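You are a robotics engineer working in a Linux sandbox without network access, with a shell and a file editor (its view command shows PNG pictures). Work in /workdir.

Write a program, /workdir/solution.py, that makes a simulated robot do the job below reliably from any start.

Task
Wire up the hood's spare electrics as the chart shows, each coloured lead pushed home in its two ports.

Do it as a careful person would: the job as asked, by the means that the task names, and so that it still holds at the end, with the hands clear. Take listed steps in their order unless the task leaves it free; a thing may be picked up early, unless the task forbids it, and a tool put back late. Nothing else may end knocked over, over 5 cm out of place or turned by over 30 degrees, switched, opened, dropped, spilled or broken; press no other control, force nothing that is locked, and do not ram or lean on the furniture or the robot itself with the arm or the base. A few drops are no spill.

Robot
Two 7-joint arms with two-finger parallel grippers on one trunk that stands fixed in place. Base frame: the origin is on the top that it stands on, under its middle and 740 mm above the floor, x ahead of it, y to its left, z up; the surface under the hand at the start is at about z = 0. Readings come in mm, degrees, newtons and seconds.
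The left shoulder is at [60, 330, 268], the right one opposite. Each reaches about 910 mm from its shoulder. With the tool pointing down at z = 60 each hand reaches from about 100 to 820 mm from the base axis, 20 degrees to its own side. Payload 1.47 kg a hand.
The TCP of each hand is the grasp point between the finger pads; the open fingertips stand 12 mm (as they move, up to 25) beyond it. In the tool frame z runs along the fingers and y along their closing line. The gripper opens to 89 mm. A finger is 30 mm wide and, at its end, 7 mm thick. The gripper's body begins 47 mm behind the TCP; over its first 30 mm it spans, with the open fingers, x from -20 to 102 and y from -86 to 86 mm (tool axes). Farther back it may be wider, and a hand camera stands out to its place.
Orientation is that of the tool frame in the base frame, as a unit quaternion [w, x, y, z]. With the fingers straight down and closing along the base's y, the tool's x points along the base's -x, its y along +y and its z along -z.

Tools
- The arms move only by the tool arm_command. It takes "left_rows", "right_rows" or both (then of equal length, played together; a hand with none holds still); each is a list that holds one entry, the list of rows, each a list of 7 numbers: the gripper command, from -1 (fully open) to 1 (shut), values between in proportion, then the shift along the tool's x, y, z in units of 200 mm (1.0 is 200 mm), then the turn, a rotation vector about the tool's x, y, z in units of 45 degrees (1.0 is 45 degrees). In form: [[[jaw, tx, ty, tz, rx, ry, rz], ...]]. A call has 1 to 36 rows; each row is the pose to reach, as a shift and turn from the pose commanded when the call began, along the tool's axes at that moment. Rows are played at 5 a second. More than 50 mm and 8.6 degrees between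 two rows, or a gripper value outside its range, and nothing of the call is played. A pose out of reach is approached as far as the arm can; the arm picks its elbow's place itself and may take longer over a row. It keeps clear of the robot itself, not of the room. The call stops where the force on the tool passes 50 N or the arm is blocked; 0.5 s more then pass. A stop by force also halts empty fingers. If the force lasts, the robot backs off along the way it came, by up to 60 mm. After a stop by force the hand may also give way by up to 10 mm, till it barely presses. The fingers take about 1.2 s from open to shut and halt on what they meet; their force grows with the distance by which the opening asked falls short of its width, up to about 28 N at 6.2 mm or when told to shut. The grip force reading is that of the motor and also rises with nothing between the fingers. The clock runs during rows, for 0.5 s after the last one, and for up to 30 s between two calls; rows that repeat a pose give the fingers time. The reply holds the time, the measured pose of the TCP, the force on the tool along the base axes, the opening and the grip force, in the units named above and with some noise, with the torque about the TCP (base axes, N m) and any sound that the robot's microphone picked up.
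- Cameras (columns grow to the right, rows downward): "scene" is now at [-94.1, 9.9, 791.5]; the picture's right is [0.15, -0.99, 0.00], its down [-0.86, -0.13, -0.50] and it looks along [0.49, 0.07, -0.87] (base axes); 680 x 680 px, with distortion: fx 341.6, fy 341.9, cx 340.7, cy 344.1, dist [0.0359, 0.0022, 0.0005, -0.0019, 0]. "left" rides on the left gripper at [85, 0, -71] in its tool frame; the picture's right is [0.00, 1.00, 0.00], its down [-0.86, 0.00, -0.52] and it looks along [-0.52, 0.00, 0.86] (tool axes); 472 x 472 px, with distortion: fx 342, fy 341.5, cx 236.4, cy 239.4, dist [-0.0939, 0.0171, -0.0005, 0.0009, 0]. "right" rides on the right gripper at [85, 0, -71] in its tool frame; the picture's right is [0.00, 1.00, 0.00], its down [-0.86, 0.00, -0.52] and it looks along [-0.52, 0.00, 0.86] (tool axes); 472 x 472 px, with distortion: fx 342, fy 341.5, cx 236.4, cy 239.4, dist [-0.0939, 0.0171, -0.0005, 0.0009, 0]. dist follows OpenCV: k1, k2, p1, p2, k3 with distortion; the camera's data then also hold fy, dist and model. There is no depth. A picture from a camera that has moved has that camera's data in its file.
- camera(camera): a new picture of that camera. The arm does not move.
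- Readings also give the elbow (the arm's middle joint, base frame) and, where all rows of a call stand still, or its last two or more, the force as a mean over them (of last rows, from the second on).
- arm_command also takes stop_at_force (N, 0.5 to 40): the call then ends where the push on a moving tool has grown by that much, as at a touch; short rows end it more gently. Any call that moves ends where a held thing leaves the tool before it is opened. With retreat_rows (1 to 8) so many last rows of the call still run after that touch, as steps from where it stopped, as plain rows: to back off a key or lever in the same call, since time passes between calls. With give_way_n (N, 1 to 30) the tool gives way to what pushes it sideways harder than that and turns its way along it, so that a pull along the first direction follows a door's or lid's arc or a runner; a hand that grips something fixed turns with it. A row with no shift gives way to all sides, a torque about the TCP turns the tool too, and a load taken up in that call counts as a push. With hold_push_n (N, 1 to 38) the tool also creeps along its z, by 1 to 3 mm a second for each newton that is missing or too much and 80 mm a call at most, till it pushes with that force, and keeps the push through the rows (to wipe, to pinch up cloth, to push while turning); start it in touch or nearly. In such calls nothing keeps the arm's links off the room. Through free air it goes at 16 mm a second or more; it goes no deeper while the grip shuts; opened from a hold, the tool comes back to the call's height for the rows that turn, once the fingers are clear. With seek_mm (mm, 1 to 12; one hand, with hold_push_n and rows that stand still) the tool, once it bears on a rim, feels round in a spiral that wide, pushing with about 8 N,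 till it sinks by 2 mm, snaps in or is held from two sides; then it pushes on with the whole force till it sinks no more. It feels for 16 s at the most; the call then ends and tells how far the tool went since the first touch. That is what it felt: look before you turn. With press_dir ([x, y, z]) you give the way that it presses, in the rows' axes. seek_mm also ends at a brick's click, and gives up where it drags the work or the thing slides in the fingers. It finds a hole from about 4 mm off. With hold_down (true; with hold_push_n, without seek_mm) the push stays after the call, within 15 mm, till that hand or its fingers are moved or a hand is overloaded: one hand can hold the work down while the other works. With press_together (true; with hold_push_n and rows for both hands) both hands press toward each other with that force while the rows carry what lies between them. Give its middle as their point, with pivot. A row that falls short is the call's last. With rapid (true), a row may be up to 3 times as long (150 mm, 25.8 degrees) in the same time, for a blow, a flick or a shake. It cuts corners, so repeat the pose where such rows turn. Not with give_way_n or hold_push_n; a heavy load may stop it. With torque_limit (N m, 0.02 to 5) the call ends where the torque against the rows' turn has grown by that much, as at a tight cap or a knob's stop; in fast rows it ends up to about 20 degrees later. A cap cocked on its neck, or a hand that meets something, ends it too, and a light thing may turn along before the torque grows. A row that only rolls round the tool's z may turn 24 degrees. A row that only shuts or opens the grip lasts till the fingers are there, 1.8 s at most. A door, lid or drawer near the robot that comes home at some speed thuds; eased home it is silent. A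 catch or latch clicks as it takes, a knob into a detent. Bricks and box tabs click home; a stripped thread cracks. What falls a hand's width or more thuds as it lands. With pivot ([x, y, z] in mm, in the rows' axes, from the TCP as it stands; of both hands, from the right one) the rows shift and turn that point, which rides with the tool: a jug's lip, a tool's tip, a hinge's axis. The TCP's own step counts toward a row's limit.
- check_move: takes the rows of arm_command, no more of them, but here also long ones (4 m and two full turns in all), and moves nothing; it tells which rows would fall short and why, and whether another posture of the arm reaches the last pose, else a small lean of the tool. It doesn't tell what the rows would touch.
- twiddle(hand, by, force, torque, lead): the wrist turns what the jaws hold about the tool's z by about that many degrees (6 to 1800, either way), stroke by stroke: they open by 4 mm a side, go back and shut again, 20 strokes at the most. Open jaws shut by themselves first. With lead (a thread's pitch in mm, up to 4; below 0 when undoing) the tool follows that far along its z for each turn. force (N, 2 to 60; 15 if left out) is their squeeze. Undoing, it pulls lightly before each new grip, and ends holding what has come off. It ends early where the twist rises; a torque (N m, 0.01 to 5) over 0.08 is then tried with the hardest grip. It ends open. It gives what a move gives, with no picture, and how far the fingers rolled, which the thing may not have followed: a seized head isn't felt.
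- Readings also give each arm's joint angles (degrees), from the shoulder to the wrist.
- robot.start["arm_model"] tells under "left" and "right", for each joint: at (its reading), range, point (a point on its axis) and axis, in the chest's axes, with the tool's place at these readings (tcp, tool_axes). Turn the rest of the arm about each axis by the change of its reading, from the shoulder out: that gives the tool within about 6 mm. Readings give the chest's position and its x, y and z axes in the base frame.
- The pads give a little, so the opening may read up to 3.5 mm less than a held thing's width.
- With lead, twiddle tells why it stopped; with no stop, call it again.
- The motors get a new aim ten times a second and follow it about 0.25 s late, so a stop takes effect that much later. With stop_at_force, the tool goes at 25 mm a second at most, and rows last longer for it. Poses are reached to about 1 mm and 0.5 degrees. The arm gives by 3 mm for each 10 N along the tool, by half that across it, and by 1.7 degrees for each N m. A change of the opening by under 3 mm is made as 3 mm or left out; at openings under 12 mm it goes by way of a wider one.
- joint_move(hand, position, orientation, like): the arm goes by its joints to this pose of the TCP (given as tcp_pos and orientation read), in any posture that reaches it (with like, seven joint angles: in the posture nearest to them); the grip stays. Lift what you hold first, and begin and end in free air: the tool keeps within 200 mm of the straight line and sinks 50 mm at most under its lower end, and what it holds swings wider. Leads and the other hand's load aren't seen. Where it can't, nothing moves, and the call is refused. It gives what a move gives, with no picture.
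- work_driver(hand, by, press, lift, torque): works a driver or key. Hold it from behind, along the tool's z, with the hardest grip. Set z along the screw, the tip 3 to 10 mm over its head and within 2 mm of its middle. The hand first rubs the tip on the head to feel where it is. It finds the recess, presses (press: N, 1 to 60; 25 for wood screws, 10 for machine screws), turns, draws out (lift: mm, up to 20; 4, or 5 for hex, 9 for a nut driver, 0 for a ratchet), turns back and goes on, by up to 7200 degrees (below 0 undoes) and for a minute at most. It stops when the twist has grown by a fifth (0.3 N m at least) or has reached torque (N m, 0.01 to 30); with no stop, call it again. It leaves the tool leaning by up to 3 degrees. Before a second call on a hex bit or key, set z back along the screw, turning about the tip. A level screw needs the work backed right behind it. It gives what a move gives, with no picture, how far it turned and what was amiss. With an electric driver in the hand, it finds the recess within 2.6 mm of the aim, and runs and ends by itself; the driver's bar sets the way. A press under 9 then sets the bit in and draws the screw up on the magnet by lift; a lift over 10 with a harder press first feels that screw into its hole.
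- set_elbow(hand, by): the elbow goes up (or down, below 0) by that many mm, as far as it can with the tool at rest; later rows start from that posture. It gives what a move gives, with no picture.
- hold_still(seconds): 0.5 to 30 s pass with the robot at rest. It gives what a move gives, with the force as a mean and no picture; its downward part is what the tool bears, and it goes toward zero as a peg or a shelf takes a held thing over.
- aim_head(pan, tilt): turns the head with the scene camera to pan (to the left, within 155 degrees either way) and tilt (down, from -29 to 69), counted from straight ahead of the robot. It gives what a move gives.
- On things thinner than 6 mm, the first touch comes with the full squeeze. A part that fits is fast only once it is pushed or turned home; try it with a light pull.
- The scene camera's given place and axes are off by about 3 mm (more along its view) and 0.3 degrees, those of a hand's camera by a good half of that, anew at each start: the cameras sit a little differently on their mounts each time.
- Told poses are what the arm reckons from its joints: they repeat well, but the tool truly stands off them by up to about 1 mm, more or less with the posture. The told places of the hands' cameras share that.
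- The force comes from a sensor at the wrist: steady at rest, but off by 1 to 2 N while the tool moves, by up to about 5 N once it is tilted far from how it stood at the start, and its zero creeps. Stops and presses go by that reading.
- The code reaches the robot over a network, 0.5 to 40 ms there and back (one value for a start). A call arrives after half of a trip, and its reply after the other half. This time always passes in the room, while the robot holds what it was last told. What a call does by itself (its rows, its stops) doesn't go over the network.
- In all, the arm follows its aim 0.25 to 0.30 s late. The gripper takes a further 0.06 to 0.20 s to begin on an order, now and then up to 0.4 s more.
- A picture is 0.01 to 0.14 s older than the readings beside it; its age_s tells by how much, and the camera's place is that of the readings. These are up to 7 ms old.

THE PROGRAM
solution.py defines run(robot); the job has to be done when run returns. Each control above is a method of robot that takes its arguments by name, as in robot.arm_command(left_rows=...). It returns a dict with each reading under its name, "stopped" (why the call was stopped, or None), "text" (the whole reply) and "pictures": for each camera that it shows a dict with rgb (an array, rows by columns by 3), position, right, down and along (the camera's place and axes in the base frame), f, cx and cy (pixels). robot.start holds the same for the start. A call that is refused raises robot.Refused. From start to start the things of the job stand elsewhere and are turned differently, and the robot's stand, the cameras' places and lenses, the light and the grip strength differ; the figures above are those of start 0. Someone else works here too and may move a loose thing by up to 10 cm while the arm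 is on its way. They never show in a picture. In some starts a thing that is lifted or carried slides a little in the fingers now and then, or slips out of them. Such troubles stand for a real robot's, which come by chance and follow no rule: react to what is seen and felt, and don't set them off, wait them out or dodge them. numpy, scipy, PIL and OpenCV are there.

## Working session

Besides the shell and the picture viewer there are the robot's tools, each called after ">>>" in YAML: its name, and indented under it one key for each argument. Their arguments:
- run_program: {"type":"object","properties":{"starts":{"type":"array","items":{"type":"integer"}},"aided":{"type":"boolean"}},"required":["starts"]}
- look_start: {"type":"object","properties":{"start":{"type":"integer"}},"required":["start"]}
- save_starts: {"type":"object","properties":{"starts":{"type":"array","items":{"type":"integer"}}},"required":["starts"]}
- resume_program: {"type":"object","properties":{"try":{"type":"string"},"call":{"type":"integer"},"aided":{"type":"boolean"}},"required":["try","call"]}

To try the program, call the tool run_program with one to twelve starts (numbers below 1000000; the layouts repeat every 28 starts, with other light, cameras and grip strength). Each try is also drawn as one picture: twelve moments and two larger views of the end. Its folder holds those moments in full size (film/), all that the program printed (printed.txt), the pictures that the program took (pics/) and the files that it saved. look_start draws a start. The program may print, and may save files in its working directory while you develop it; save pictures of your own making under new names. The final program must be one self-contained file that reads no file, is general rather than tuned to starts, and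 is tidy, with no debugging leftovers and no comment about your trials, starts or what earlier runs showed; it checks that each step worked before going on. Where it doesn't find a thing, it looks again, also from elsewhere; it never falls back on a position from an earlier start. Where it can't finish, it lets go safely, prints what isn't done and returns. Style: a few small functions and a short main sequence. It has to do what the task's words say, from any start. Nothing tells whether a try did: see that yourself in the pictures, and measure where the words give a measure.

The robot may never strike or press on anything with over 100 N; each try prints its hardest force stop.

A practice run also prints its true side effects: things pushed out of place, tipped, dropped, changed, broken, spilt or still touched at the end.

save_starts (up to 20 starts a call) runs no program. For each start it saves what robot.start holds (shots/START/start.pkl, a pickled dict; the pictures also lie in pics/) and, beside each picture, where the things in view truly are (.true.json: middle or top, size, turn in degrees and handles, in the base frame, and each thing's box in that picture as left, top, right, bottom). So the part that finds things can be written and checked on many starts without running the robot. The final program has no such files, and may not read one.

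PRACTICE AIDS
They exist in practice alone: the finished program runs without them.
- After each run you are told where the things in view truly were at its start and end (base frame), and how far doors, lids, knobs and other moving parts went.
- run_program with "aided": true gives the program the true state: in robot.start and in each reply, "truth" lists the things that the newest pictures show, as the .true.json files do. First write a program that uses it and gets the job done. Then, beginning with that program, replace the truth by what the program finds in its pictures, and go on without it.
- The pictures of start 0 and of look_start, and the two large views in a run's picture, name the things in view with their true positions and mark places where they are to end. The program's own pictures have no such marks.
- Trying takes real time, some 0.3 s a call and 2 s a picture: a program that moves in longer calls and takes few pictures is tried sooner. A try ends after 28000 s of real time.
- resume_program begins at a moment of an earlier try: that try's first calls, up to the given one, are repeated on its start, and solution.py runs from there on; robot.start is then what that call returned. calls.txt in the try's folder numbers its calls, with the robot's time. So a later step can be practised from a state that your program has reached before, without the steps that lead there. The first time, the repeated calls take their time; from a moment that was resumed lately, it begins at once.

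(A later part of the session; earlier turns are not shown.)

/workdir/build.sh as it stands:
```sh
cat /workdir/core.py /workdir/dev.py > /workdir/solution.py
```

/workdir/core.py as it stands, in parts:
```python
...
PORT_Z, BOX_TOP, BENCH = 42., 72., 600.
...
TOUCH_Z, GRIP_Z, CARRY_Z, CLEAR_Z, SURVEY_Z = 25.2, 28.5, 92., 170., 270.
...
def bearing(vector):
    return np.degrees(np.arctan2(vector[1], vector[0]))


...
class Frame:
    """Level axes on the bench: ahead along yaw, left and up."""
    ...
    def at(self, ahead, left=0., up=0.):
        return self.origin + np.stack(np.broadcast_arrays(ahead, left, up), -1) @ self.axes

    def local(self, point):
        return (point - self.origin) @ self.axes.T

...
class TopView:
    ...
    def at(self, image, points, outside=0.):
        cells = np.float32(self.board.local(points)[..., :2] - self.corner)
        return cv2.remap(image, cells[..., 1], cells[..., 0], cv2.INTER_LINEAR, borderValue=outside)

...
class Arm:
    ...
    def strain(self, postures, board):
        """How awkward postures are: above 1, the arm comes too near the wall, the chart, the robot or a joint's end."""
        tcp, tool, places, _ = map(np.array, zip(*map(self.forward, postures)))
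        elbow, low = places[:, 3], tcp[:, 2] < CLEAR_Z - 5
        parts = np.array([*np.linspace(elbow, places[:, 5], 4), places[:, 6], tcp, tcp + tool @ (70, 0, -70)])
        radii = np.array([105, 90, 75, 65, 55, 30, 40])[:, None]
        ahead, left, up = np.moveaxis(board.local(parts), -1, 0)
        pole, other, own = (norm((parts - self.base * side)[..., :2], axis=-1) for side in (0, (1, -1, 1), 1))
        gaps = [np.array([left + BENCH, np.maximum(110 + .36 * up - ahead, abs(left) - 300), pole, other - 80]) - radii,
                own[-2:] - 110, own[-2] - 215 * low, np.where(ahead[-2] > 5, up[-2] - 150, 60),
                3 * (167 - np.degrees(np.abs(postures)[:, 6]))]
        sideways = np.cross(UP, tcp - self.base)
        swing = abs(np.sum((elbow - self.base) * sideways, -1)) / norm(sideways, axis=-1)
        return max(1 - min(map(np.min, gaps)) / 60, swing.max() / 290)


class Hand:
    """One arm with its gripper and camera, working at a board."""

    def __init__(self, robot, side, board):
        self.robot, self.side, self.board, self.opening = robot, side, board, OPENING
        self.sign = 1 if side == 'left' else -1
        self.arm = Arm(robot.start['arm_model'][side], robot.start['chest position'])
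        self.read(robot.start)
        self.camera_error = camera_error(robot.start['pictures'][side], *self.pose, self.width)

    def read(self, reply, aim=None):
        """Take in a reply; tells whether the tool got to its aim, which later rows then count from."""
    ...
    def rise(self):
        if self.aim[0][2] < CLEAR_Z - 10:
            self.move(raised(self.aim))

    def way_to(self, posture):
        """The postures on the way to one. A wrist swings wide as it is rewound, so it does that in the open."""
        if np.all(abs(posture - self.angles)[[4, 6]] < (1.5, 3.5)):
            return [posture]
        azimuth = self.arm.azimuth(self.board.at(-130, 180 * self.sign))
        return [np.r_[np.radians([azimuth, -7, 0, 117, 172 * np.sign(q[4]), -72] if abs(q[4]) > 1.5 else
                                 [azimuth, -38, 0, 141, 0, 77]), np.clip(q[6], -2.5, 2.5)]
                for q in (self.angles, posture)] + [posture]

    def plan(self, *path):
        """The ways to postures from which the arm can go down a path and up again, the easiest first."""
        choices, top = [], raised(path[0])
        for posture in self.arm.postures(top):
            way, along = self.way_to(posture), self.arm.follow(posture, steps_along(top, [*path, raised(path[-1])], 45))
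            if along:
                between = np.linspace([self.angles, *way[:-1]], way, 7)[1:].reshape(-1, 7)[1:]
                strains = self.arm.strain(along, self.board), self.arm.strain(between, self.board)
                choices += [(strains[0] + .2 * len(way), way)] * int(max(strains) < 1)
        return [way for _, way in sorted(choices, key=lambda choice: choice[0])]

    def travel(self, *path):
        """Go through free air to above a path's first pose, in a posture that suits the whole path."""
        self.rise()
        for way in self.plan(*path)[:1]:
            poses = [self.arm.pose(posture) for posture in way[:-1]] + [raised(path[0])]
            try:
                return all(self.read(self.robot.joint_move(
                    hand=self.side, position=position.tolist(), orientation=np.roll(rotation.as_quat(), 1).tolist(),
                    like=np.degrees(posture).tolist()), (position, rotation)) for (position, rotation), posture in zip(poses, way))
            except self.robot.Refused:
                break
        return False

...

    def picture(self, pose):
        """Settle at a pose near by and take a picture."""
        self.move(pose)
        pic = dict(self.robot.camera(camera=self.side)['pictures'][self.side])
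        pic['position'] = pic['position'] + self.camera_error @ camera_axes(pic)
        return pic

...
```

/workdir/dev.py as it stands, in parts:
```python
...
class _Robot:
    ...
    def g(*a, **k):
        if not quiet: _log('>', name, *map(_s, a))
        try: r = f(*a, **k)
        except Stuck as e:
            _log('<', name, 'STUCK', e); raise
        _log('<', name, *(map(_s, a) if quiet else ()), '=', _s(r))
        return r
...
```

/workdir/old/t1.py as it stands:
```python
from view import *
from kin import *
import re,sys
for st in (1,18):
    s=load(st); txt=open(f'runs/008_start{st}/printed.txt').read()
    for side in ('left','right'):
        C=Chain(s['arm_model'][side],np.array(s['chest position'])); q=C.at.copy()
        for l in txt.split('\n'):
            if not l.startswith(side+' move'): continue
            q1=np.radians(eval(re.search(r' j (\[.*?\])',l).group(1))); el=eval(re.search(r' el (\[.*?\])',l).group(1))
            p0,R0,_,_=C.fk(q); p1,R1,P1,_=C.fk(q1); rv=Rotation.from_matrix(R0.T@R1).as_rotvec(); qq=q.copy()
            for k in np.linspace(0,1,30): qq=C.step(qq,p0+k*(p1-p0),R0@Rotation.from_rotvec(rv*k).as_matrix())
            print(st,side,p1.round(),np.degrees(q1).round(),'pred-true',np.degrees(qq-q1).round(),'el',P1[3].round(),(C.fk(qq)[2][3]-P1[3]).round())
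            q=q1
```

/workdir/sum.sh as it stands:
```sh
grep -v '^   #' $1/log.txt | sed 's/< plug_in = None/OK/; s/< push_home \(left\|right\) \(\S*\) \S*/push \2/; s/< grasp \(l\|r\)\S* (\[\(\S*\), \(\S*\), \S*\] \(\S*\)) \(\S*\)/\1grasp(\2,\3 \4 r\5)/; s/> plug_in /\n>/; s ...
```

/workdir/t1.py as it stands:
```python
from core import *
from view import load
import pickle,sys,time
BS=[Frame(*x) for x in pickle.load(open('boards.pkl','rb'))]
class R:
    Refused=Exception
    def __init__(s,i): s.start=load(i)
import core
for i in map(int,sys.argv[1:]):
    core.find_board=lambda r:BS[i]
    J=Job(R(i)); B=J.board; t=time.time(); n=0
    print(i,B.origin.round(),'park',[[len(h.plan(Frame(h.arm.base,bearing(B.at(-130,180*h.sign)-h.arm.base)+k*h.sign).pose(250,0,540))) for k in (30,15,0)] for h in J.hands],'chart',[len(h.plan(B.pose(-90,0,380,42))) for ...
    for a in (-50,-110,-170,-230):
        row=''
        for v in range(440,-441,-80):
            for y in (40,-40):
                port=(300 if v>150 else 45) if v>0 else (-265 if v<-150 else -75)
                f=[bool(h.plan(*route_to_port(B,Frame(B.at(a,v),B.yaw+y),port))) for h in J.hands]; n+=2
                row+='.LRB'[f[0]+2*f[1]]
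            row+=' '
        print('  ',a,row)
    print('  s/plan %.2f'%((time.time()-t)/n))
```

```bash
cd /workdir && python - <<'E'
s=open('core.py').read()
a=s.index("    def way_to(self"); b=s.index("    def plan(self")
s=s[:a]+'''    def way_to(self, posture):
        """The postures on the way to one. A wrist swings wide as it is rewound, so it does that in the open."""
        if np.all(abs(posture - self.angles)[[4, 6]] < (1.5, 3.5)):
            return [posture]
        azimuth = self.arm.azimuth(self.board.at(-130, 180 * self.sign))
        return [with_wrist(q, azimuth, *((-7, 117, 72) if folded(q) else (-38, 141, 77)))
                for q in (self.angles, posture)] + [posture]

'''+s[b:]
a=s.index("    def travel(self"); b=s.index("    def picture(self")
s=s[:a]+'''    def go(self, way):
        """Go by the joints from posture to posture; tells whether the last one was reached."""
        for posture in way:
            pose = self.arm.pose(posture)
            try:
                reply = self.robot.joint_move(hand=self.side, position=pose[0].tolist(), like=np.degrees(posture).tolist(),
                                              orientation=np.roll(pose[1].as_quat(), 1).tolist())
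            except self.robot.Refused:
                return False
            if not self.read(reply, pose):
                return False
        return True

    def travel(self, *path):
        """Go through free air to above a path's first pose, in a posture that suits the whole path."""
        self.rise()
        return any(map(self.go, self.plan(*path)[:1]))

    def park(self):
        """Draw the hand in, high over its base, where the other arm can pass under it."""
        self.rise()
        self.go([with_wrist(self.angles, 0, -45, 98, 88)])

'''+s[b:]
s=s.replace('''class Hand:
''','''def folded(posture):
    return abs(posture[4]) > np.pi / 2


def with_wrist(posture, azimuth, shoulder, elbow, bend):
    """An upright posture whose wrist is folded and wound as in another."""
    twist, bend = (172 * np.sign(posture[4]), -bend) if folded(posture) else (0, bend)
    return np.r_[np.radians([azimuth, shoulder, 0, elbow, twist, bend]), np.clip(posture[6], -2.5, 2.5)]


class Hand:
''')
open('core.py','w').write(s)
t=open('t1.py').read()
t=t.replace("'park',[[len(h.plan(Frame(h.arm.base,bearing(B.at(-130,180*h.sign)-h.arm.base)+k*h.sign).pose(250,0,540))) for k in (30,15,0)] for h in J.hands],","")
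t=t.replace("row+='.LRB'[f[0]+2*f[1]]","G=Frame(B.at(a,v),B.yaw+y); g=[bool(h.plan(G.pose(0,0,GRIP_Z))) for h in J.hands]\n                row+='.LRB'[f[0]+2*f[1]] if any(f) else '.lrb'[g[0]+2*g[1]]")
open('t1.py','w').write(t)
E
python t1.py 6 1 & python t1.py 8 25 > /tmp/o; wait; cat /tmp/o; sh build.sh
```

```text
6 [461.  61.   0.] chart [3, 3] ports [[3, 3, 3, 3, 3], [3, 3, 3, 3, 3]]
   -50 LL LL LL LL BB LB BB BB BB BB RR RR 
   -110 LL LL LL LL BB BB BB BB BB BB BB RR 
   -170 LL LL LL LL BB BB BB BB BB BB BB RR 
   -230 LL .. rr r. BB BB BB BB BB LL .L .. 
  s/plan 0.06
1 [420. -36.   0.] chart [3, 3] ports [[3, 3, 3, 3, 3], [3, 3, 3, 3, 3]]
   -50 LL LL BB BB BB BB BB BB BB RR RR RR 
   -110 LL BB BB BB BB BB BB BB BB BB RR RR 
   -170 .. RR RR BB BB BB BB BB LL LL .. RR 
   -230 .. .. R. RR BB BB BB LB .L .. .. .. 
  s/plan 0.06
8 [390. -11.   0.] chart [1, 2] ports [[3, 2, 2, 3, 3], [3, 3, 3, 2, 3]]
   -50 .. .. rR bR BB BB BB BB RR RR RR R. 
   -110 .. .. bR bR BB BB BB BB RR RR RR R. 
   -170 .. .. bb bR BB BB BB BB RR RR RR RR 
   -230 .. .. .. bb BB BB BB BB RR RR RR RR 
  s/plan 0.06
25 [416.   5.   0.] chart [3, 3] ports [[3, 3, 4, 3, 3], [3, 2, 3, 3, 3]]
   -50 LL LL LL LL BB BB BB BB BB BB RR RR 
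   -110 LL LL LL LL BB BB BB BB BB BB RR RR 
   -170 ll .. rr Lb BB BB BB BB BB LL .. rr 
   -230 .. .. .. r. BB BB BB BB .L .l .. .. 
  s/plan 0.06
```

```bash
cd /workdir && python - <<'E'
s=open('core.py').read()
s=s.replace("own[-2] - 215 * low,","own[-2] - inner * low,").replace("        gaps = [np.array([left + BENCH","        inner = 215 if board.local(self.base)[1] + BENCH < 400 else 185\n        gaps = [np.array([left + BENCH")
open('core.py','w').write(s)
E
sh build.sh
```

```text
(no output)
```

>>> run_program:
  starts: [28,29,31,34,46,53]

```text
start 28: the program ran to its end; ended at 1483 s after 972 calls; force stops 0; side effects: none; picture: runs/012_start28/film.png
truly, at the start (base frame, mm): green lead middle [284.0, 443.0, 2.0]; green plug middle [397.0, 438.0, 6.0], turned 79.0 degrees; green plug middle [390.0, 403.0, 6.0], turned 79.0 degrees; purple lead middle [225.0, 329.0, 2.0]; purple plug middle [336.0, 303.0, 6.0], turned 68.0 degrees; purple plug middle [322.0, 270.0, 6.0], turned 68.0 degrees; brown lead middle [282.0, 250.0, 2.0]; brown plug middle [395.0, 238.0, 6.0], turned 75.0 degrees; brown plug middle [386.0, 203.0, 6.0], turned 75.0 degrees; pink lead middle [228.0, 184.0, 2.0]; pink plug middle [329.0, 134.0, 6.0], turned 55.0 degrees; pink plug middle [308.0, 104.0, 6.0], turned 55.0 degrees; blue lead middle [309.0, 61.0, 2.0]; blue plug middle [420.0, 83.0, 6.0], turned 92.0 degrees; blue plug middle [421.0, 47.0, 6.0], turned 92.0 degrees; red lead middle [307.0, 7.0, 2.0]
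truly, at the end (base frame, mm): green lead middle [380.0, 183.0, 33.0]; green plug middle [454.0, 55.0, 42.0], turned 90.0 degrees; green plug middle [454.0, 310.0, 42.0], turned 90.0 degrees; purple lead middle [362.0, 134.0, 22.0]; purple plug middle [454.0, 245.0, 42.0], turned 90.0 degrees; purple plug middle [453.0, 25.0, 42.0], turned 91.0 degrees; brown lead middle [369.0, 242.0, 21.0]; brown plug middle [454.0, 370.0, 42.0], turned 90.0 degrees; brown plug middle [454.0, 115.0, 42.0], turned 90.0 degrees; pink lead middle [367.0, 159.0, 23.0]; pink plug middle [454.0, 85.0, 42.0], turned 90.0 degrees; pink plug middle [454.0, 215.0, 42.0], turned 90.0 degrees; blue lead middle [372.0, 242.0, 24.0]; blue plug middle [454.0, 145.0, 42.0], turned 90.0 degrees; blue plug middle [454.0, 340.0, 42.0], turned 90.0 degrees; red lead middle [374.0, -180.0, 29.0]
a orange plug would not go in
no loose black plug was found
a orange plug would not go in
no loose black plug was found
a orange plug would not go in
no loose black plug was found
Not wired: black, orange

start 29: the program ran to its end; ended at 845 s after 461 calls; force stops 0; side effects: none; picture: runs/012_start29/film.png
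truly, at the start (base frame, mm): green lead middle [244.0, 391.0, 2.0]; green plug middle [358.0, 392.0, 6.0], turned 81.0 degrees; green plug middle [352.0, 356.0, 6.0], turned 81.0 degrees; purple lead middle [242.0, 240.0, 2.0]; purple plug middle [354.0, 253.0, 6.0], turned 87.0 degrees; purple plug middle [353.0, 217.0, 6.0], turned 87.0 degrees; brown lead middle [194.0, 108.0, 3.0]; brown plug middle [290.0, 170.0, 6.0], turned 109.0 degrees; brown plug middle [303.0, 136.0, 6.0], turned 114.0 degrees; pink lead middle [217.0, 73.0, 3.0]; pink plug middle [331.0, 91.0, 6.0], turned 87.0 degrees; pink plug middle [326.0, 53.0, 6.0], turned 94.0 degrees; blue lead middle [236.0, 8.0, 2.0]; blue plug middle [348.0, 13.0, 6.0], turned 84.0 degrees; blue plug middle [344.0, -23.0, 6.0], turned 84.0 degrees; red lead middle [205.0, -85.0, 2.0]
truly, at the end (base frame, mm): green lead middle [329.0, 132.0, 34.0]; green plug middle [404.0, 5.0, 42.0], turned 90.0 degrees; green plug middle [404.0, 260.0, 42.0], turned 90.0 degrees; purple lead middle [328.0, 69.0, 31.0]; purple plug middle [404.0, -25.0, 42.0], turned 90.0 degrees; purple plug middle [404.0, 195.0, 42.0], turned 90.0 degrees; brown lead middle [320.0, 195.0, 23.0]; brown plug middle [404.0, 320.0, 42.0], turned 90.0 degrees; brown plug middle [404.0, 65.0, 42.0], turned 90.0 degrees; pink lead middle [340.0, 105.0, 30.0]; pink plug middle [404.0, 165.0, 42.0], turned 90.0 degrees; pink plug middle [403.0, 35.0, 42.0], turned 90.0 degrees; blue lead middle [322.0, 192.0, 25.0]; blue plug middle [404.0, 95.0, 42.0], turned 90.0 degrees; blue plug middle [404.0, 290.0, 42.0], turned 90.0 degrees; red lead middle [306.0, -206.0, 27.0]
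a orange plug would not go in
a orange plug would not go in
a orange plug would not go in
Not wired: orange

start 31: the program ran to its end; ended at 943 s after 557 calls; force stops 0; side effects: none; picture: runs/012_start31/film.png
truly, at the start (base frame, mm): green lead middle [233.0, 264.0, 2.0]; green plug middle [342.0, 293.0, 6.0], turned 96.0 degrees; green plug middle [346.0, 258.0, 6.0], turned 96.0 degrees; purple lead middle [208.0, 206.0, 2.0]; purple plug middle [321.0, 213.0, 6.0], turned 85.0 degrees; purple plug middle [318.0, 177.0, 6.0], turned 85.0 degrees; brown lead middle [289.0, 139.0, 2.0]; brown plug middle [402.0, 152.0, 6.0], turned 88.0 degrees; brown plug middle [400.0, 116.0, 6.0], turned 88.0 degrees; pink lead middle [308.0, 52.0, 2.0]; pink plug middle [418.0, 78.0, 6.0], turned 94.0 degrees; pink plug middle [420.0, 42.0, 6.0], turned 94.0 degrees; blue lead middle [244.0, -41.0, 2.0]; blue plug middle [356.0, -25.0, 6.0], turned 89.0 degrees; blue plug middle [355.0, -61.0, 6.0], turned 89.0 degrees; red lead middle [287.0, -105.0, 2.0]
truly, at the end (base frame, mm): green lead middle [379.0, 83.0, 35.0]; green plug middle [454.0, -45.0, 42.0], turned 90.0 degrees; green plug middle [454.0, 210.0, 42.0], turned 90.0 degrees; purple lead middle [393.0, 28.0, 31.0]; purple plug middle [454.0, 145.0, 42.0], turned 90.0 degrees; purple plug middle [454.0, -75.0, 42.0], turned 90.0 degrees; brown lead middle [369.0, 139.0, 20.0]; brown plug middle [454.0, 270.0, 42.0], turned 90.0 degrees; brown plug middle [454.0, 15.0, 42.0], turned 90.0 degrees; pink lead middle [351.0, 49.0, 17.0]; pink plug middle [454.0, 115.0, 42.0], turned 90.0 degrees; pink plug middle [454.0, -15.0, 42.0], turned 90.0 degrees; blue lead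 middle [373.0, 141.0, 26.0]; blue plug middle [454.0, 45.0, 42.0], turned 90.0 degrees; blue plug middle [454.0, 240.0, 42.0], turned 90.0 degrees; red lead middle [344.0, -222.0, 16.0]
a red plug would not go in
a red plug would not go in
a red plug would not go in
Not wired: red

start 34: the program ran to its end; ended at 891 s after 449 calls; force stops 2, the hardest at 52 N; side effects: none; picture: runs/012_start34/film.png
truly, at the start (base frame, mm): green plug middle [330.0, 417.0, 6.0], turned 85.0 degrees; green plug middle [326.0, 382.0, 6.0], turned 83.0 degrees; purple lead middle [308.0, 374.0, 2.0]; purple plug middle [414.0, 414.0, 6.0], turned 101.0 degrees; purple plug middle [421.0, 379.0, 6.0], turned 101.0 degrees; brown lead middle [233.0, 270.0, 2.0]; brown plug middle [344.0, 295.0, 6.0], turned 94.0 degrees; brown plug middle [346.0, 259.0, 6.0], turned 94.0 degrees; pink lead middle [256.0, 209.0, 2.0]; pink plug middle [368.0, 215.0, 6.0], turned 84.0 degrees; pink plug middle [365.0, 179.0, 6.0], turned 84.0 degrees; blue lead middle [254.0, 130.0, 2.0]; blue plug middle [366.0, 116.0, 6.0], turned 74.0 degrees; blue plug middle [356.0, 81.0, 6.0], turned 74.0 degrees; red lead middle [311.0, 1.0, 2.0]; red plug middle [418.0, 38.0, 6.0], turned 100.0 degrees
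truly, at the end (base frame, mm): green lead middle [380.0, 224.0, 29.0]; green plug middle [454.0, 105.0, 42.0], turned 90.0 degrees; green plug middle [454.0, 360.0, 42.0], turned 90.0 degrees; purple lead middle [376.0, 188.0, 26.0]; purple plug middle [454.0, 75.0, 42.0], turned 90.0 degrees; purple plug middle [454.0, 295.0, 42.0], turned 90.0 degrees; brown lead middle [415.0, 308.0, 57.0]; brown plug middle [453.0, 165.0, 42.0], turned 90.0 degrees; brown plug middle [453.0, 420.0, 42.0], turned 91.0 degrees; pink lead middle [351.0, 199.0, 17.0]; pink plug middle [454.0, 265.0, 42.0], turned 90.0 degrees; pink plug middle [454.0, 135.0, 42.0], turned 90.0 degrees; blue lead middle [388.0, 311.0, 41.0]; blue plug middle [454.0, 195.0, 42.0], turned 90.0 degrees; blue plug middle [451.0, 390.0, 42.0], turned 90.0 degrees; red lead middle [436.0, -143.0, 61.0]
All leads are wired and checked.

start 46: the program ran to its end; ended at 825 s after 445 calls; force stops 0; side effects: none; picture: runs/012_start46/film.png
truly, at the start (base frame, mm): green lead middle [286.0, 227.0, 2.0]; green plug middle [397.0, 203.0, 6.0], turned 69.0 degrees; green plug middle [384.0, 170.0, 6.0], turned 69.0 degrees; purple lead middle [296.0, 134.0, 2.0]; purple plug middle [408.0, 122.0, 6.0], turned 75.0 degrees; purple plug middle [399.0, 87.0, 6.0], turned 75.0 degrees; brown lead middle [207.0, 32.0, 2.0]; brown plug middle [321.0, 33.0, 6.0], turned 81.0 degrees; brown plug middle [315.0, -2.0, 6.0], turned 81.0 degrees; pink lead middle [281.0, -42.0, 2.0]; pink plug middle [394.0, -36.0, 6.0], turned 84.0 degrees; pink plug middle [390.0, -72.0, 6.0], turned 84.0 degrees; blue lead middle [261.0, -148.0, 2.0]; blue plug middle [372.0, -131.0, 6.0],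 turned 90.0 degrees; blue plug middle [372.0, -167.0, 6.0], turned 90.0 degrees; red lead middle [274.0, -223.0, 2.0]
truly, at the end (base frame, mm): green lead middle [382.0, -16.0, 34.0]; green plug middle [454.0, -145.0, 42.0], turned 90.0 degrees; green plug middle [454.0, 110.0, 42.0], turned 90.0 degrees; purple lead middle [367.0, -53.0, 26.0]; purple plug middle [454.0, -175.0, 42.0], turned 90.0 degrees; purple plug middle [454.0, 45.0, 42.0], turned 90.0 degrees; brown lead middle [395.0, 44.0, 27.0]; brown plug middle [454.0, -85.0, 42.0], turned 90.0 degrees; brown plug middle [454.0, 170.0, 42.0], turned 90.0 degrees; pink lead middle [351.0, -51.0, 16.0]; pink plug middle [454.0, 15.0, 42.0], turned 90.0 degrees; pink plug middle [454.0, -115.0, 42.0], turned 90.0 degrees; blue lead middle [388.0, 49.0, 30.0]; blue plug middle [454.0, 140.0, 42.0], turned 90.0 degrees; blue plug middle [454.0, -55.0, 42.0], turned 90.0 degrees; red lead middle [375.0, -370.0, 28.0]
All leads are wired and checked.

start 53: the program ran to its end; ended at 1670 s after 880 calls; force stops 0; side effects: none; picture: runs/012_start53/film.png
truly, at the start (base frame, mm): green lead middle [261.0, 412.0, 2.0]; green plug middle [374.0, 418.0, 6.0], turned 84.0 degrees; green plug middle [370.0, 382.0, 6.0], turned 84.0 degrees; purple lead middle [224.0, 251.0, 2.0]; purple plug middle [315.0, 318.0, 6.0], turned 117.0 degrees; purple plug middle [332.0, 286.0, 6.0], turned 117.0 degrees; brown lead middle [256.0, 155.0, 2.0]; brown plug middle [342.0, 228.0, 6.0], turned 121.0 degrees; brown plug middle [361.0, 197.0, 6.0], turned 121.0 degrees; pink lead middle [205.0, 100.0, 4.0]; pink plug middle [310.0, 140.0, 6.0], turned 103.0 degrees; pink plug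 middle [317.0, 104.0, 6.0], turned 102.0 degrees; blue lead middle [200.0, 36.0, 2.0]; blue plug middle [310.0, 61.0, 6.0], turned 94.0 degrees; blue plug middle [312.0, 26.0, 6.0], turned 94.0 degrees; red lead middle [202.0, -41.0, 2.0]
truly, at the end (base frame, mm): green lead middle [292.0, 311.0, 12.0]; green plug middle [404.0, 310.0, 42.0], turned 90.0 degrees; green plug middle [377.0, 379.0, 6.0], turned 132.0 degrees; purple lead middle [321.0, 121.0, 32.0]; purple plug middle [404.0, 25.0, 42.0], turned 90.0 degrees; purple plug middle [404.0, 245.0, 42.0], turned 90.0 degrees; brown lead middle [322.0, 248.0, 26.0]; brown plug middle [404.0, 370.0, 42.0], turned 90.0 degrees; brown plug middle [404.0, 115.0, 42.0], turned 90.0 degrees; pink lead middle [300.0, 148.0, 18.0]; pink plug middle [404.0, 215.0, 42.0], turned 90.0 degrees; pink plug middle [404.0, 85.0, 42.0], turned 90.0 degrees; blue lead middle [320.0, 241.0, 30.0]; blue plug middle [404.0, 340.0, 42.0], turned -90.0 degrees; blue plug middle [404.0, 145.0, 42.0], turned -90.0 degrees; red lead middle [311.0, -152.0, 29.0]
a green plug would not go in
a black plug would not go in
a green plug would not go in
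a black plug would not go in
a green plug would not go in
a black plug would not go in
Not wired: green, black
```

```bash
cd /workdir
sh sum.sh runs/012_start34 520; sh sum.sh runs/012_start28 600 | tail -n +12
```

```text
board [468.3  67.7   0. ] 0.16 parkr parkl ports [463.2  57.7   0. ] 1.73 0.8666666666666667 parkr ports [464.3  59.7   0. ] -0.0 1.0 
>order (pink purple brown blue green) 
> pink find v3 (-100,119 y-6 s0.87) cr1 lgrasp(-106.7,119.6 y-6)+ push 75+ OK 
> pink find v4 (-82,165 y33 s0.88) cr1 lgrasp(-88.2,160.8 y33)+ push 205+ OK 
> purple find v5 (-43,319 y11 s0.88) cr9 lgrasp(-50.3,317.3 y11)+ push 235+ OK 
> purple find v6 (-50,355 y10 s0.88) cr8 lgrasp(-57.3,353.9 y10)+ push 15+ OK 
> brown find v7 (-119,199 y4 s0.64) cr204 PULL v8 lgrasp(-182.5,194.4 y8 r1.60)+ -> True (-96,288 y0 s9) find v9 (-94,286 y19 s0.85) cr7 lgrasp(-100.7,283.6 y19)+ push 360- layback find v10 (-94,283 y22 s0.86) cr7 lgrasp(-100.9,280.8 y22)+ push 360- layback find v11 (-96,283 y23 s0.77) cr18 PULL v12 lgrasp(-156.9,273.9 y-17 r1.60)+ -> True (-96,328 y0 s9) find v13 (-98,320 y18 s0.85) cr7 lgrasp(-104.8,318.3 y18)+ push 360- layback find v14 (-98,316 y20 s0.86) cr9 lgrasp(-104.8,313.1 y20)+ push 360+ OK 
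> brown find v15 (-115,259 y-84 s0.87) cr1 lgrasp(-115.6,265.7 y-84)+ push 105+ OK 
> blue find v16 (-98,56 y-17 s0.88) cr2 lgrasp(-104.9,57.9 y-17)+ push 135+ OK 
> blue find v17 (-104,14 y-23 s0.87) cr0 lgrasp(-110.5,16.4 y-23)+ push 330+ OK 
> green find v18 (-78,239 y62 s0.81) cr191 PULL v19 lgrasp(-81.7,232.6 y62)+ -> True (-128,288 y0 s9) find v20 (-118,298 y43 s0.88) cr8 lgrasp(-123.0,293.0 y43)+ push 300+ OK 
> green find v21 (-184,318 y82 s0.88) cr0 lgrasp(-184.6,310.9 y82)+ push 45+ OK parkl 
>order (yellow red white orange black) 
> yellow find v24 (-101,-179 y-7 s0.81) cr10 rgrasp(-107.6,-177.7 y-7)+ push -135+ OK 
> yellow find v26 (-42,-237 y-11 s0.82) cr7 rgrasp(-49.3,-235.6 y-11)+ push -325+ OK 
> red find v27 (-41,-59 y10 s0.84) cr1 rgrasp(-47.8,-60.1 y10)+ push -105+ OK 
> red find v28 (-47,-22 y13 s0.84) cr0 rgrasp(-53.4,-23.8 y13)+ push -265+ OK 
> white find v29 (-125,-110 y28 s0.75) cr0 rgrasp(-131.1,-113.7 y28)+ push -45+ OK 
> white find v30 (-104,-154 y56 s0.60) cr119 PULL v31 rgrasp(-107.6,-159.5 y56)+ -> True (-143,-132 y0 s9) find v32 (-127,-130 y23 s0.75) cr0 rgrasp(-133.4,-133.1 y23)+ push -205+ OK 
> orange find v33 (-84,-345 y-5 s0.80) cr4 rgrasp(-90.8,-344.0 y-5)+ push -235+ OK 
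> orange find v34 (-82,-382 y-37 s0.84) cr1 rgrasp(-87.5,-377.9 y-37)+ push -15+ OK 
> black find v35 (-139,-286 y-2 s0.60) cr105 PULL v36 rgrasp(-183.0,-284.8 y-2 r1.60)+ -> True (-126,-332 y0 s9) find v37 (-127,-337 y-18 s0.76) cr0 rgrasp(-133.7,-334.6 y-18)+ push -295+ OK 
> black find v38 (-143,-239 y46 s0.53) cr93 PULL v39 parkr lgrasp(-169.2,-293.9 y98 r1.60)+ -> True (-206,-233 y0 s9) parkl find v40 (-205,-236 y1 s0.70) cr1 rgrasp(-211.9,-236.2 y1)+ push -75+ OK
> check  red:6.5 rgrasp(-18.7,-267.7 y2)+ whi:-1.5 yel:8.5 rgrasp(-18.9,-327.7 y2)+ bla:-1.0 ora:5.0 rgrasp(-18.1,-237.6 y2)+ red:-1.5 whi:-0.5 yel:1.5 bla:-1.5 ora:-0.5 parkr gre:0.0 pur:0.0 bro:-1.0 pin:0.0 blu:-1.0 gre:-2.0 pur:-0.5 bro:1.0 pin:1.0 blu:2.0 < check- parkl real 2593 s 

   #220 t460 L arm_c5 [-110.3, 287.1, 153.9] y-0 w21.4 F[7, 0, -7] j[10, -109, -166, -48, -20] el226 stopped in row 5 (left hand): the force on the tool passed its limit at 52 N (the readings are from after the stop); the commanded pose is now the me
   #277 t563 R arm_c4 [-15.1, -325.4, 87.0] y1 w21.4 F[0, 0, 0] j[29, -29, -162, -50, -9] el-320 stopped in row 4 (right hand): the force on the tool passed its limit at 50 N (the readings are from after the stop); the commanded pose is now the me
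 t891 
> green find v19 (-62,428 y30 s0.88) cr6 lgrasp(-68.1,425.0 y30)+ push 45+ OK parkl 
>order (yellow white red orange black) 
> yellow find v22 (-75,-154 y-5 s0.83) cr2 rgrasp(-82.4,-153.5 y-5)+ push -135+ OK 
> yellow find v23 (-68,-205 y-20 s0.83) cr2 rgrasp(-74.7,-202.3 y-20)+ push -325+ OK 
> white find v24 (-84,-77 y11 s0.72) cr0 rgrasp(-90.8,-78.1 y11)+ push -45+ OK 
> white find v25 (-59,-119 y-13 s0.69) cr0 rgrasp(-65.5,-117.2 y-13)+ push -205+ OK 
> red find v26 (-48,-30 y-6 s0.84) cr0 rgrasp(-55.2,-29.8 y-6)- find v27 (-44,1 y-3 s0.85) cr1 rgrasp(-50.8,1.3 y-3)- find v28 (-44,1 y-3 s0.85) cr3 rgrasp(-50.7,1.0 y-3)- find v29 (-44,1 y-3 s0.84) cr5 PULL v30 rgrasp(-97.7,4.5 y-7 r1.60)+ -> True (-78,-119 y1 s9) find v31 (-77,-119 y-11 s0.84) cr1 rgrasp(-83.4,-117.9 y-11)+ push -105+ OK 
> red find v32 (-78,-61 y30 s0.40) cr115 PULL v33 rgrasp(-83.8,-64.2 y30)+ -> True (-79,-19 y1 s9) find v34 (-74,-11 y58 s0.83) cr55 PULL v35 rgrasp(-77.4,-16.7 y58)+ -> True (-127,0 y1 s9) find v36 (-123,3 y53 s0.86) cr0 rgrasp(-127.0,-2.5 y53)+ push -265+ OK 
> orange find v37 (-51,-284 y12 s0.84) cr32 PULL v38 rgrasp(-57.8,-285.9 y12)+ -> True (-75,-359 y1 s9) find v39 (-65,-339 y-30 s0.82) cr117 PULL v40 rgrasp(-104.1,-319.2 y-26 r1.60)+ ELBOW#362 off 40 -> True (-91,-379 y1 s9) find v41 (-69,-339 y-47 s0.85) cr77 PULL v42 rgrasp(-112.7,-308.5 y-31 r1.60)+ ELBOW#376 off 51 -> True (-107,-379 y1 s9) find v43 (-75,-339 y-63 s0.86) cr42 PULL v44 rgrasp(-103.6,-307.4 y-27 r1.60)+ ELBOW#390 off 38 -> True (-107,-379 y1 s9) find v45 (-79,-341 y-68 s0.87) cr18 rgrasp(-81.7,-334.8 y-68)+ push -235+ OK 
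> orange find v46 (-67,-243 y24 s0.56) cr87 PULL v47 rgrasp(-73.7,-245.5 y24)- -> True find v48 (-59,-240 y22 s0.58) cr203 PULL v49 ELBOW#424 off 40 rgrasp(-131.0,-248.9 y-6 r1.60)- -> True find v50 (-57,-239 y25 s0.64) cr177 PULL v51 ELBOW#436 off 42 rgrasp(-138.5,-249.4 y-11 r1.60)- -> True find v52 (-54,-238 y27 s0.66) cr168 PULL v53 ELBOW#448 off 43 rgrasp(-135.2,-248.4 y-9 r1.60)- -> True find v54 (-54,-238 y28 s0.66) cr167 PULL v55 ELBOW#460 off 43 rgrasp(-144.4,-246.2 y-12 r1.60)- -> True find v56 (-47,-233 y32 s0.70) cr155 PULL v57 ELBOW#472 off 41 rgrasp(-126.9,-249.3 y-8 r1.60)- -> T
> black find v73 (-141,-295 y-23 s0.46) cr247 PULL v74 -> False rgrasp(-147.3,-292.5 y-23)+ push -295+ OK 
> black find v76 (-87,-209 y27 s0.47) cr150 PULL v77 rgrasp(-142.4,-240.6 y35 r1.60)+ -> True (-189,-180 y1 s9) parkr < plug_in STUCK no loose black plug was found
> check  parkl red:-1.0 whi:0.0 yel:0.0 bla:0.0 ora:4.0 rgrasp(-22.5,-235.3 y-0)+ red:-0.5 whi:0.0 yel:-1.0 gre:0.0 pur:0.0 bro:0.5 pin:1.0 blu:1.0 parkr gre:-0.5 pur:-0.5 bro:0.5 pin:0.5 blu:0.0 < check- 
>order () parkl 
>order (orange black) 
> orange find v95 (-21,-224 y56 s0.71) cr1159 PULL v96 rgrasp(-64.6,-295.8 y56 r1.60)- -> True find v97 (-20,-222 y59 s0.71) cr1165 PULL v98 rgrasp(-61.9,-295.2 y59 r1.60)- -> True find v99 (-20,-222 y60 s0.71) cr1174 PULL v100 rgrasp(-51.7,-278.1 y60 r1.60)- -> True find v101 (-20,-222 y60 s0.71) cr1170 PULL v102 rgrasp(-56.4,-286.7 y60 r1.60)- -> True find v103 (-20,-222 y60 s0.70) cr1166 PULL v104 rgrasp(-56.0,-286.4 y60 r1.60)- -> True find v105 (-20,-222 y61 s0.70) cr1166 PULL v106 rgrasp(-56.6,-286.3 y61 r1.60)- -> True find v107 (-20,-222 y61 s0.70) cr1170 PULL v108 rgrasp(-61.4,-294.9 
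> black parkr < plug_in STUCK no loose black plug was found
> check  parkl red:-0.5 whi:-0.5 yel:0.5 bla:-1.5 ora:3.5 rgrasp(-22.0,-235.3 y-0)+ red:-1.0 whi:0.0 yel:-1.0 gre:0.0 pur:-0.5 bro:0.5 pin:1.0 blu:1.0 parkr gre:0.0 pur:-0.5 bro:0.0 pin:0.0 blu:0.0 < check- 
>order () parkl 
>order (orange black) 
> orange find v130 (-20,-222 y60 s0.71) cr1174 PULL v131 rgrasp(-56.2,-286.4 y60 r1.60)- -> True find v132 (-20,-222 y60 s0.71) cr1181 PULL v133 rgrasp(-61.8,-295.1 y56 r1.60)- -> True find v134 (-20,-222 y61 s0.71) cr1182 PULL v135 rgrasp(-56.6,-286.2 y61 r1.60)- -> True find v136 (-20,-222 y60 s0.70) cr1171 PULL v137 rgrasp(-61.2,-294.8 y60 r1.60)- -> True find v138 (-20,-222 y60 s0.70) cr1170 PULL v139 rgrasp(-56.3,-286.2 y60 r1.60)- -> True find v140 (-20,-222 y61 s0.71) cr1169 PULL v141 rgrasp(-61.8,-294.7 y61 r1.60)- -> True find v142 (-20,-222 y60 s0.70) cr1171 PULL v143 rgrasp(-51.4,-2
> black parkr < plug_in STUCK no loose black plug was found
> check  parkl red:-0.5 whi:-0.5 yel:-0.5 bla:-1.0 ora:3.5 rgrasp(-22.0,-235.3 y-0)+ red:0.0 whi:0.0 yel:0.0 gre:0.0 pur:0.0 bro:1.0 pin:1.0 blu:1.0 parkr gre:-0.5 pur:-0.5 bro:0.0 pin:0.0 blu:0.0 < check- parkl real 3146 s 

   #17 joint_move REFUSED it found no way there; nothing moved
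 t1483 
```

```bash
cd /workdir && sed -n '/find v9 /,/find v10 /p;/find v18 /,/find v20 /p' runs/012_start34/log.txt | grep '#' | cut -c4-260 | sed 's/ j\[.*\] el/ el/'; echo; sed -n '/find v26 /,/find v28 /p;/find v48 /,/find v50 /p;/find v95 /,/find v97 /p' runs/012_start28/log.txt | grep 'arm_c' | cut -c4-130 | sed 's/ j\[.*\] el/ el/'; python lv.py both 34:18,19 28:26,49
```

```text
#95 t174 L joint [-100.8, 283.8, 169.9] y19 w21.4 F[0, 0, 0] el255 
#96 t175 L arm_c2 [-100.7, 283.4, 80.1] y19 w21.4 F[0, 0, 0] el206 
#97 t178 L arm_c14 [-100.6, 283.4, 28.5] y19 w21.4 F[0, 0, 0] el204 
#98 t180 L arm_c1 [-100.6, 283.4, 28.5] y19 w11.9 F[0, 0, 0] el204 
#99 t182 L arm_c10 [-38.2, 360.2, 64.4] y0 w11.9 F[-1, 0, 0] el235 
#100 t185 L arm_c15 [-28.0, 360.1, 63.8] y-0 w11.9 F[-3, 0, 0] el234 stopped in row 14 (left hand): the force on the tool changed by as much as was asked; the commanded pose now lies on the row's line, as far along as t
#101 t186 L arm_c1 [-28.0, 360.1, 63.8] y-0 w11.9 F[-3, 0, 0] el232 
#102 t196 L arm_c1 [-20.8, 360.2, 73.7] y0 w11.9 F[-4, -1, 3] el226 the left tool went since the first touch: [6.9, 0.1, 10.0] | stopped in row 1 (left hand): it sank and bears again, or is held from two sides; the commanded pose 
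#103 t198 L arm_c6 [-23.7, 360.6, 71.3] y0 w11.9 F[-3, 0, 1] el230 stopped in row 6 (left hand): the force on the tool changed by as much as was asked; the commanded pose now lies on the row's line, as far along as th
#104 t199 L arm_c1 [-23.7, 360.6, 71.3] y0 w11.9 F[-3, 0, 0] el230 
#105 t217 L arm_c1 [-18.2, 360.9, 74.8] y-1 w11.9 F[-1, 0, 0] el226 the left tool went since the first touch: [5.6, 0.1, 3.5] | stopped in row 1 (left hand): it sank and bears again, or is held from two sides; the commanded pose i
#106 t218 L arm_c4 [-44.8, 360.9, 74.9] y-1 w11.9 F[0, 0, 0] el222 
#107 t220 L arm_c7 [-100.3, 283.1, 48.4] y19 w11.9 F[0, 0, 0] el203 
#108 t222 L arm_c5 [-100.4, 283.3, 29.5] y19 w11.9 F[0, 0, 0] el203 
#109 t223 L arm_c1 [-100.4, 283.3, 29.4] y19 w21.4 F[0, 0, 0] el203 
#110 t225 L arm_c5 [-100.7, 283.2, 169.8] y19 w21.4 F[0, 0, 0] el218 
#111 t226 L joint [-74.6, 285.7, 170.6] y0 w21.4 F[-1, 0, 0] el255 
#112 t227 L arm_c1 [-74.9, 285.6, 170.6] y0 w21.4 F[0, 0, 0] el255 
#210 t437 L joint [-100.8, 199.1, 230.9] y0 w21.4 F[0, 0, 0] el209 
#211 t438 L arm_c1 [-100.7, 198.9, 231.0] y0 w21.4 F[0, 0, 0] el204 
# noplan (([-147.2, 125.0, 26.1] y42) ([-187.0, 89.1, 82.1] y42) ([-187.0, 89.1, 204.0] y42) ([-101.0, 287.7, 204.0] y0) ([-261.8, 287.2, 40.5] y0))
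# noplan (([-140.0, 131.9, 26.1] y46) ([-174.5, 96.3, 78.1] y46) ([-174.5, 96.3, 194.0] y46) ([-103.0, 287.7, 194.0] y0) ([-251.8, 287.3, 40.5] y0))
# noplan (([-172.0, 108.2, 26.1] y34) ([-226.4, 71.6, 94.1] y34) ([-226.4, 71.6, 234.0] y34) ([-95.0, 287.7, 234.0] y0) ([-291.8, 287.2, 40.5] y0))
#213 t441 L joint [-81.9, 232.4, 170.4] y62 w21.4 F[0, 0, 0] el237 
#214 t442 L arm_c2 [-81.3, 233.1, 80.8] y62 w21.4 F[0, 0, 0] el206 
#215 t445 L arm_c14 [-81.0, 232.9, 30.3] y62 w22.1 F[0, 0, 4] el198 
#216 t446 L arm_c1 [-81.4, 233.0, 30.2] y62 w11.6 F[-1, 1, 4] el198 
#217 t454 L arm_c36 [-130.4, 287.2, 59.4] y0 w11.6 F[1, -2, 0] el249 
#218 t456 L arm_c6 [-131.1, 287.2, 32.3] y0 w11.6 F[6, -1, 1] el245 
#219 t457 L arm_c1 [-130.1, 287.1, 32.6] y0 w21.4 F[3, 0, 1] el245 
#220 t460 L arm_c5 [-110.3, 287.1, 153.9] y-0 w21.4 F[7, 0, -7] el226 stopped in row 5 (left hand): the force on the tool passed its limit at 52 N (the readings are from after the stop); the commanded pose is now the mea
#221 t461 L arm_c1 [-105.6, 287.2, 165.3] y-0 w21.4 F[15, 0, -19] el215 
#222 t462 L joint [-104.3, 288.0, 164.8] y-0 w21.4 F[15, 0, -18] el228 
#223 t463 L arm_c1 [-104.1, 287.3, 165.4] y-0 w21.4 F[15, 1, -19] el223 

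#246 t442 R arm_c2 [-55.3, -29.7, 80.9] y-6 w22.1 F[0, 0, 0] el-227 
#247 t444 R arm_c14 [-55.1, -29.5, 60.1] y-6 w21.6 F[0, 0, 4] el-224 stopped in row 8 (right hand): the
#248 t444 R arm_c1 [-55.0, -29.2, 60.1] y-6 w22.1 F[0, 0, 3] el-224 
#249 t446 R arm_c4 [-55.2, -30.5, 169.0] y-6 w22.1 F[0, 0, 0] el-241 
#251 t448 R arm_c1 [-29.6, -30.6, 170.4] y0 w22.1 F[0, 0, 0] el-223 
#254 t450 R arm_c2 [-51.1, 1.4, 81.2] y-3 w22.1 F[0, 0, 1] el-207 
#255 t452 R arm_c14 [-51.4, 1.7, 64.3] y-3 w22.1 F[-1, 0, 3] el-205 stopped in row 7 (right hand): the 
#256 t453 R arm_c1 [-51.4, 1.7, 64.3] y-3 w22.1 F[-1, 0, 3] el-205 
#257 t454 R arm_c4 [-50.6, 0.8, 169.5] y-3 w22.1 F[0, 0, 0] el-217 
#259 t456 R arm_c1 [-29.8, -30.7, 169.6] y1 w22.1 F[0, 0, 0] el-223 
#417 t719 R arm_c1 [-101.8, -257.2, 230.3] y0 w22.1 F[0, 0, 0] el-383 
#420 t722 R arm_c3 [-131.2, -248.7, 77.8] y-6 w22.1 F[0, 0, 0] el-385 
#421 t725 R arm_c14 [-130.6, -249.8, 25.6] y-6 w22.1 F[0, 0, 1] el-376 
#422 t726 R arm_c1 [-130.6, -248.4, 25.8] y-6 w12.0 F[0, 0, 0] el-376 
#423 t728 R arm_c1 [-130.7, -248.4, 25.8] y-6 w21.6 F[0, 0, 0] el-376 
#424 t730 R arm_c5 [-130.7, -248.4, 170.2] y-6 w21.6 F[0, 0, 0] el-411 
#426 t733 R arm_c1 [-37.3, -237.7, 170.1] y1 w21.6 F[0, 0, 0] el-326 
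#645 t1056 R arm_c1 [-47.1, -262.2, 230.1] y1 w21.6 F[0, 0, 0] el-297 
#648 t1060 R arm_c3 [-64.7, -296.5, 78.2] y56 w21.6 F[-1, 0, 0] el-288 
#649 t1062 R arm_c14 [-64.2, -295.8, 57.5] y56 w21.6 F[-1, 0, 3] el-285 stopped in row 8 (right hand
#650 t1063 R arm_c1 [-64.2, -295.8, 57.7] y56 w21.6 F[-1, 1, 3] el-285 
#651 t1064 R arm_c4 [-64.3, -296.1, 170.0] y56 w21.6 F[0, 0, 1] el-308 
#653 t1067 R arm_c1 [-1.7, -222.9, 169.8] y1 w21.6 F[0, 0, 0] el-274 
```

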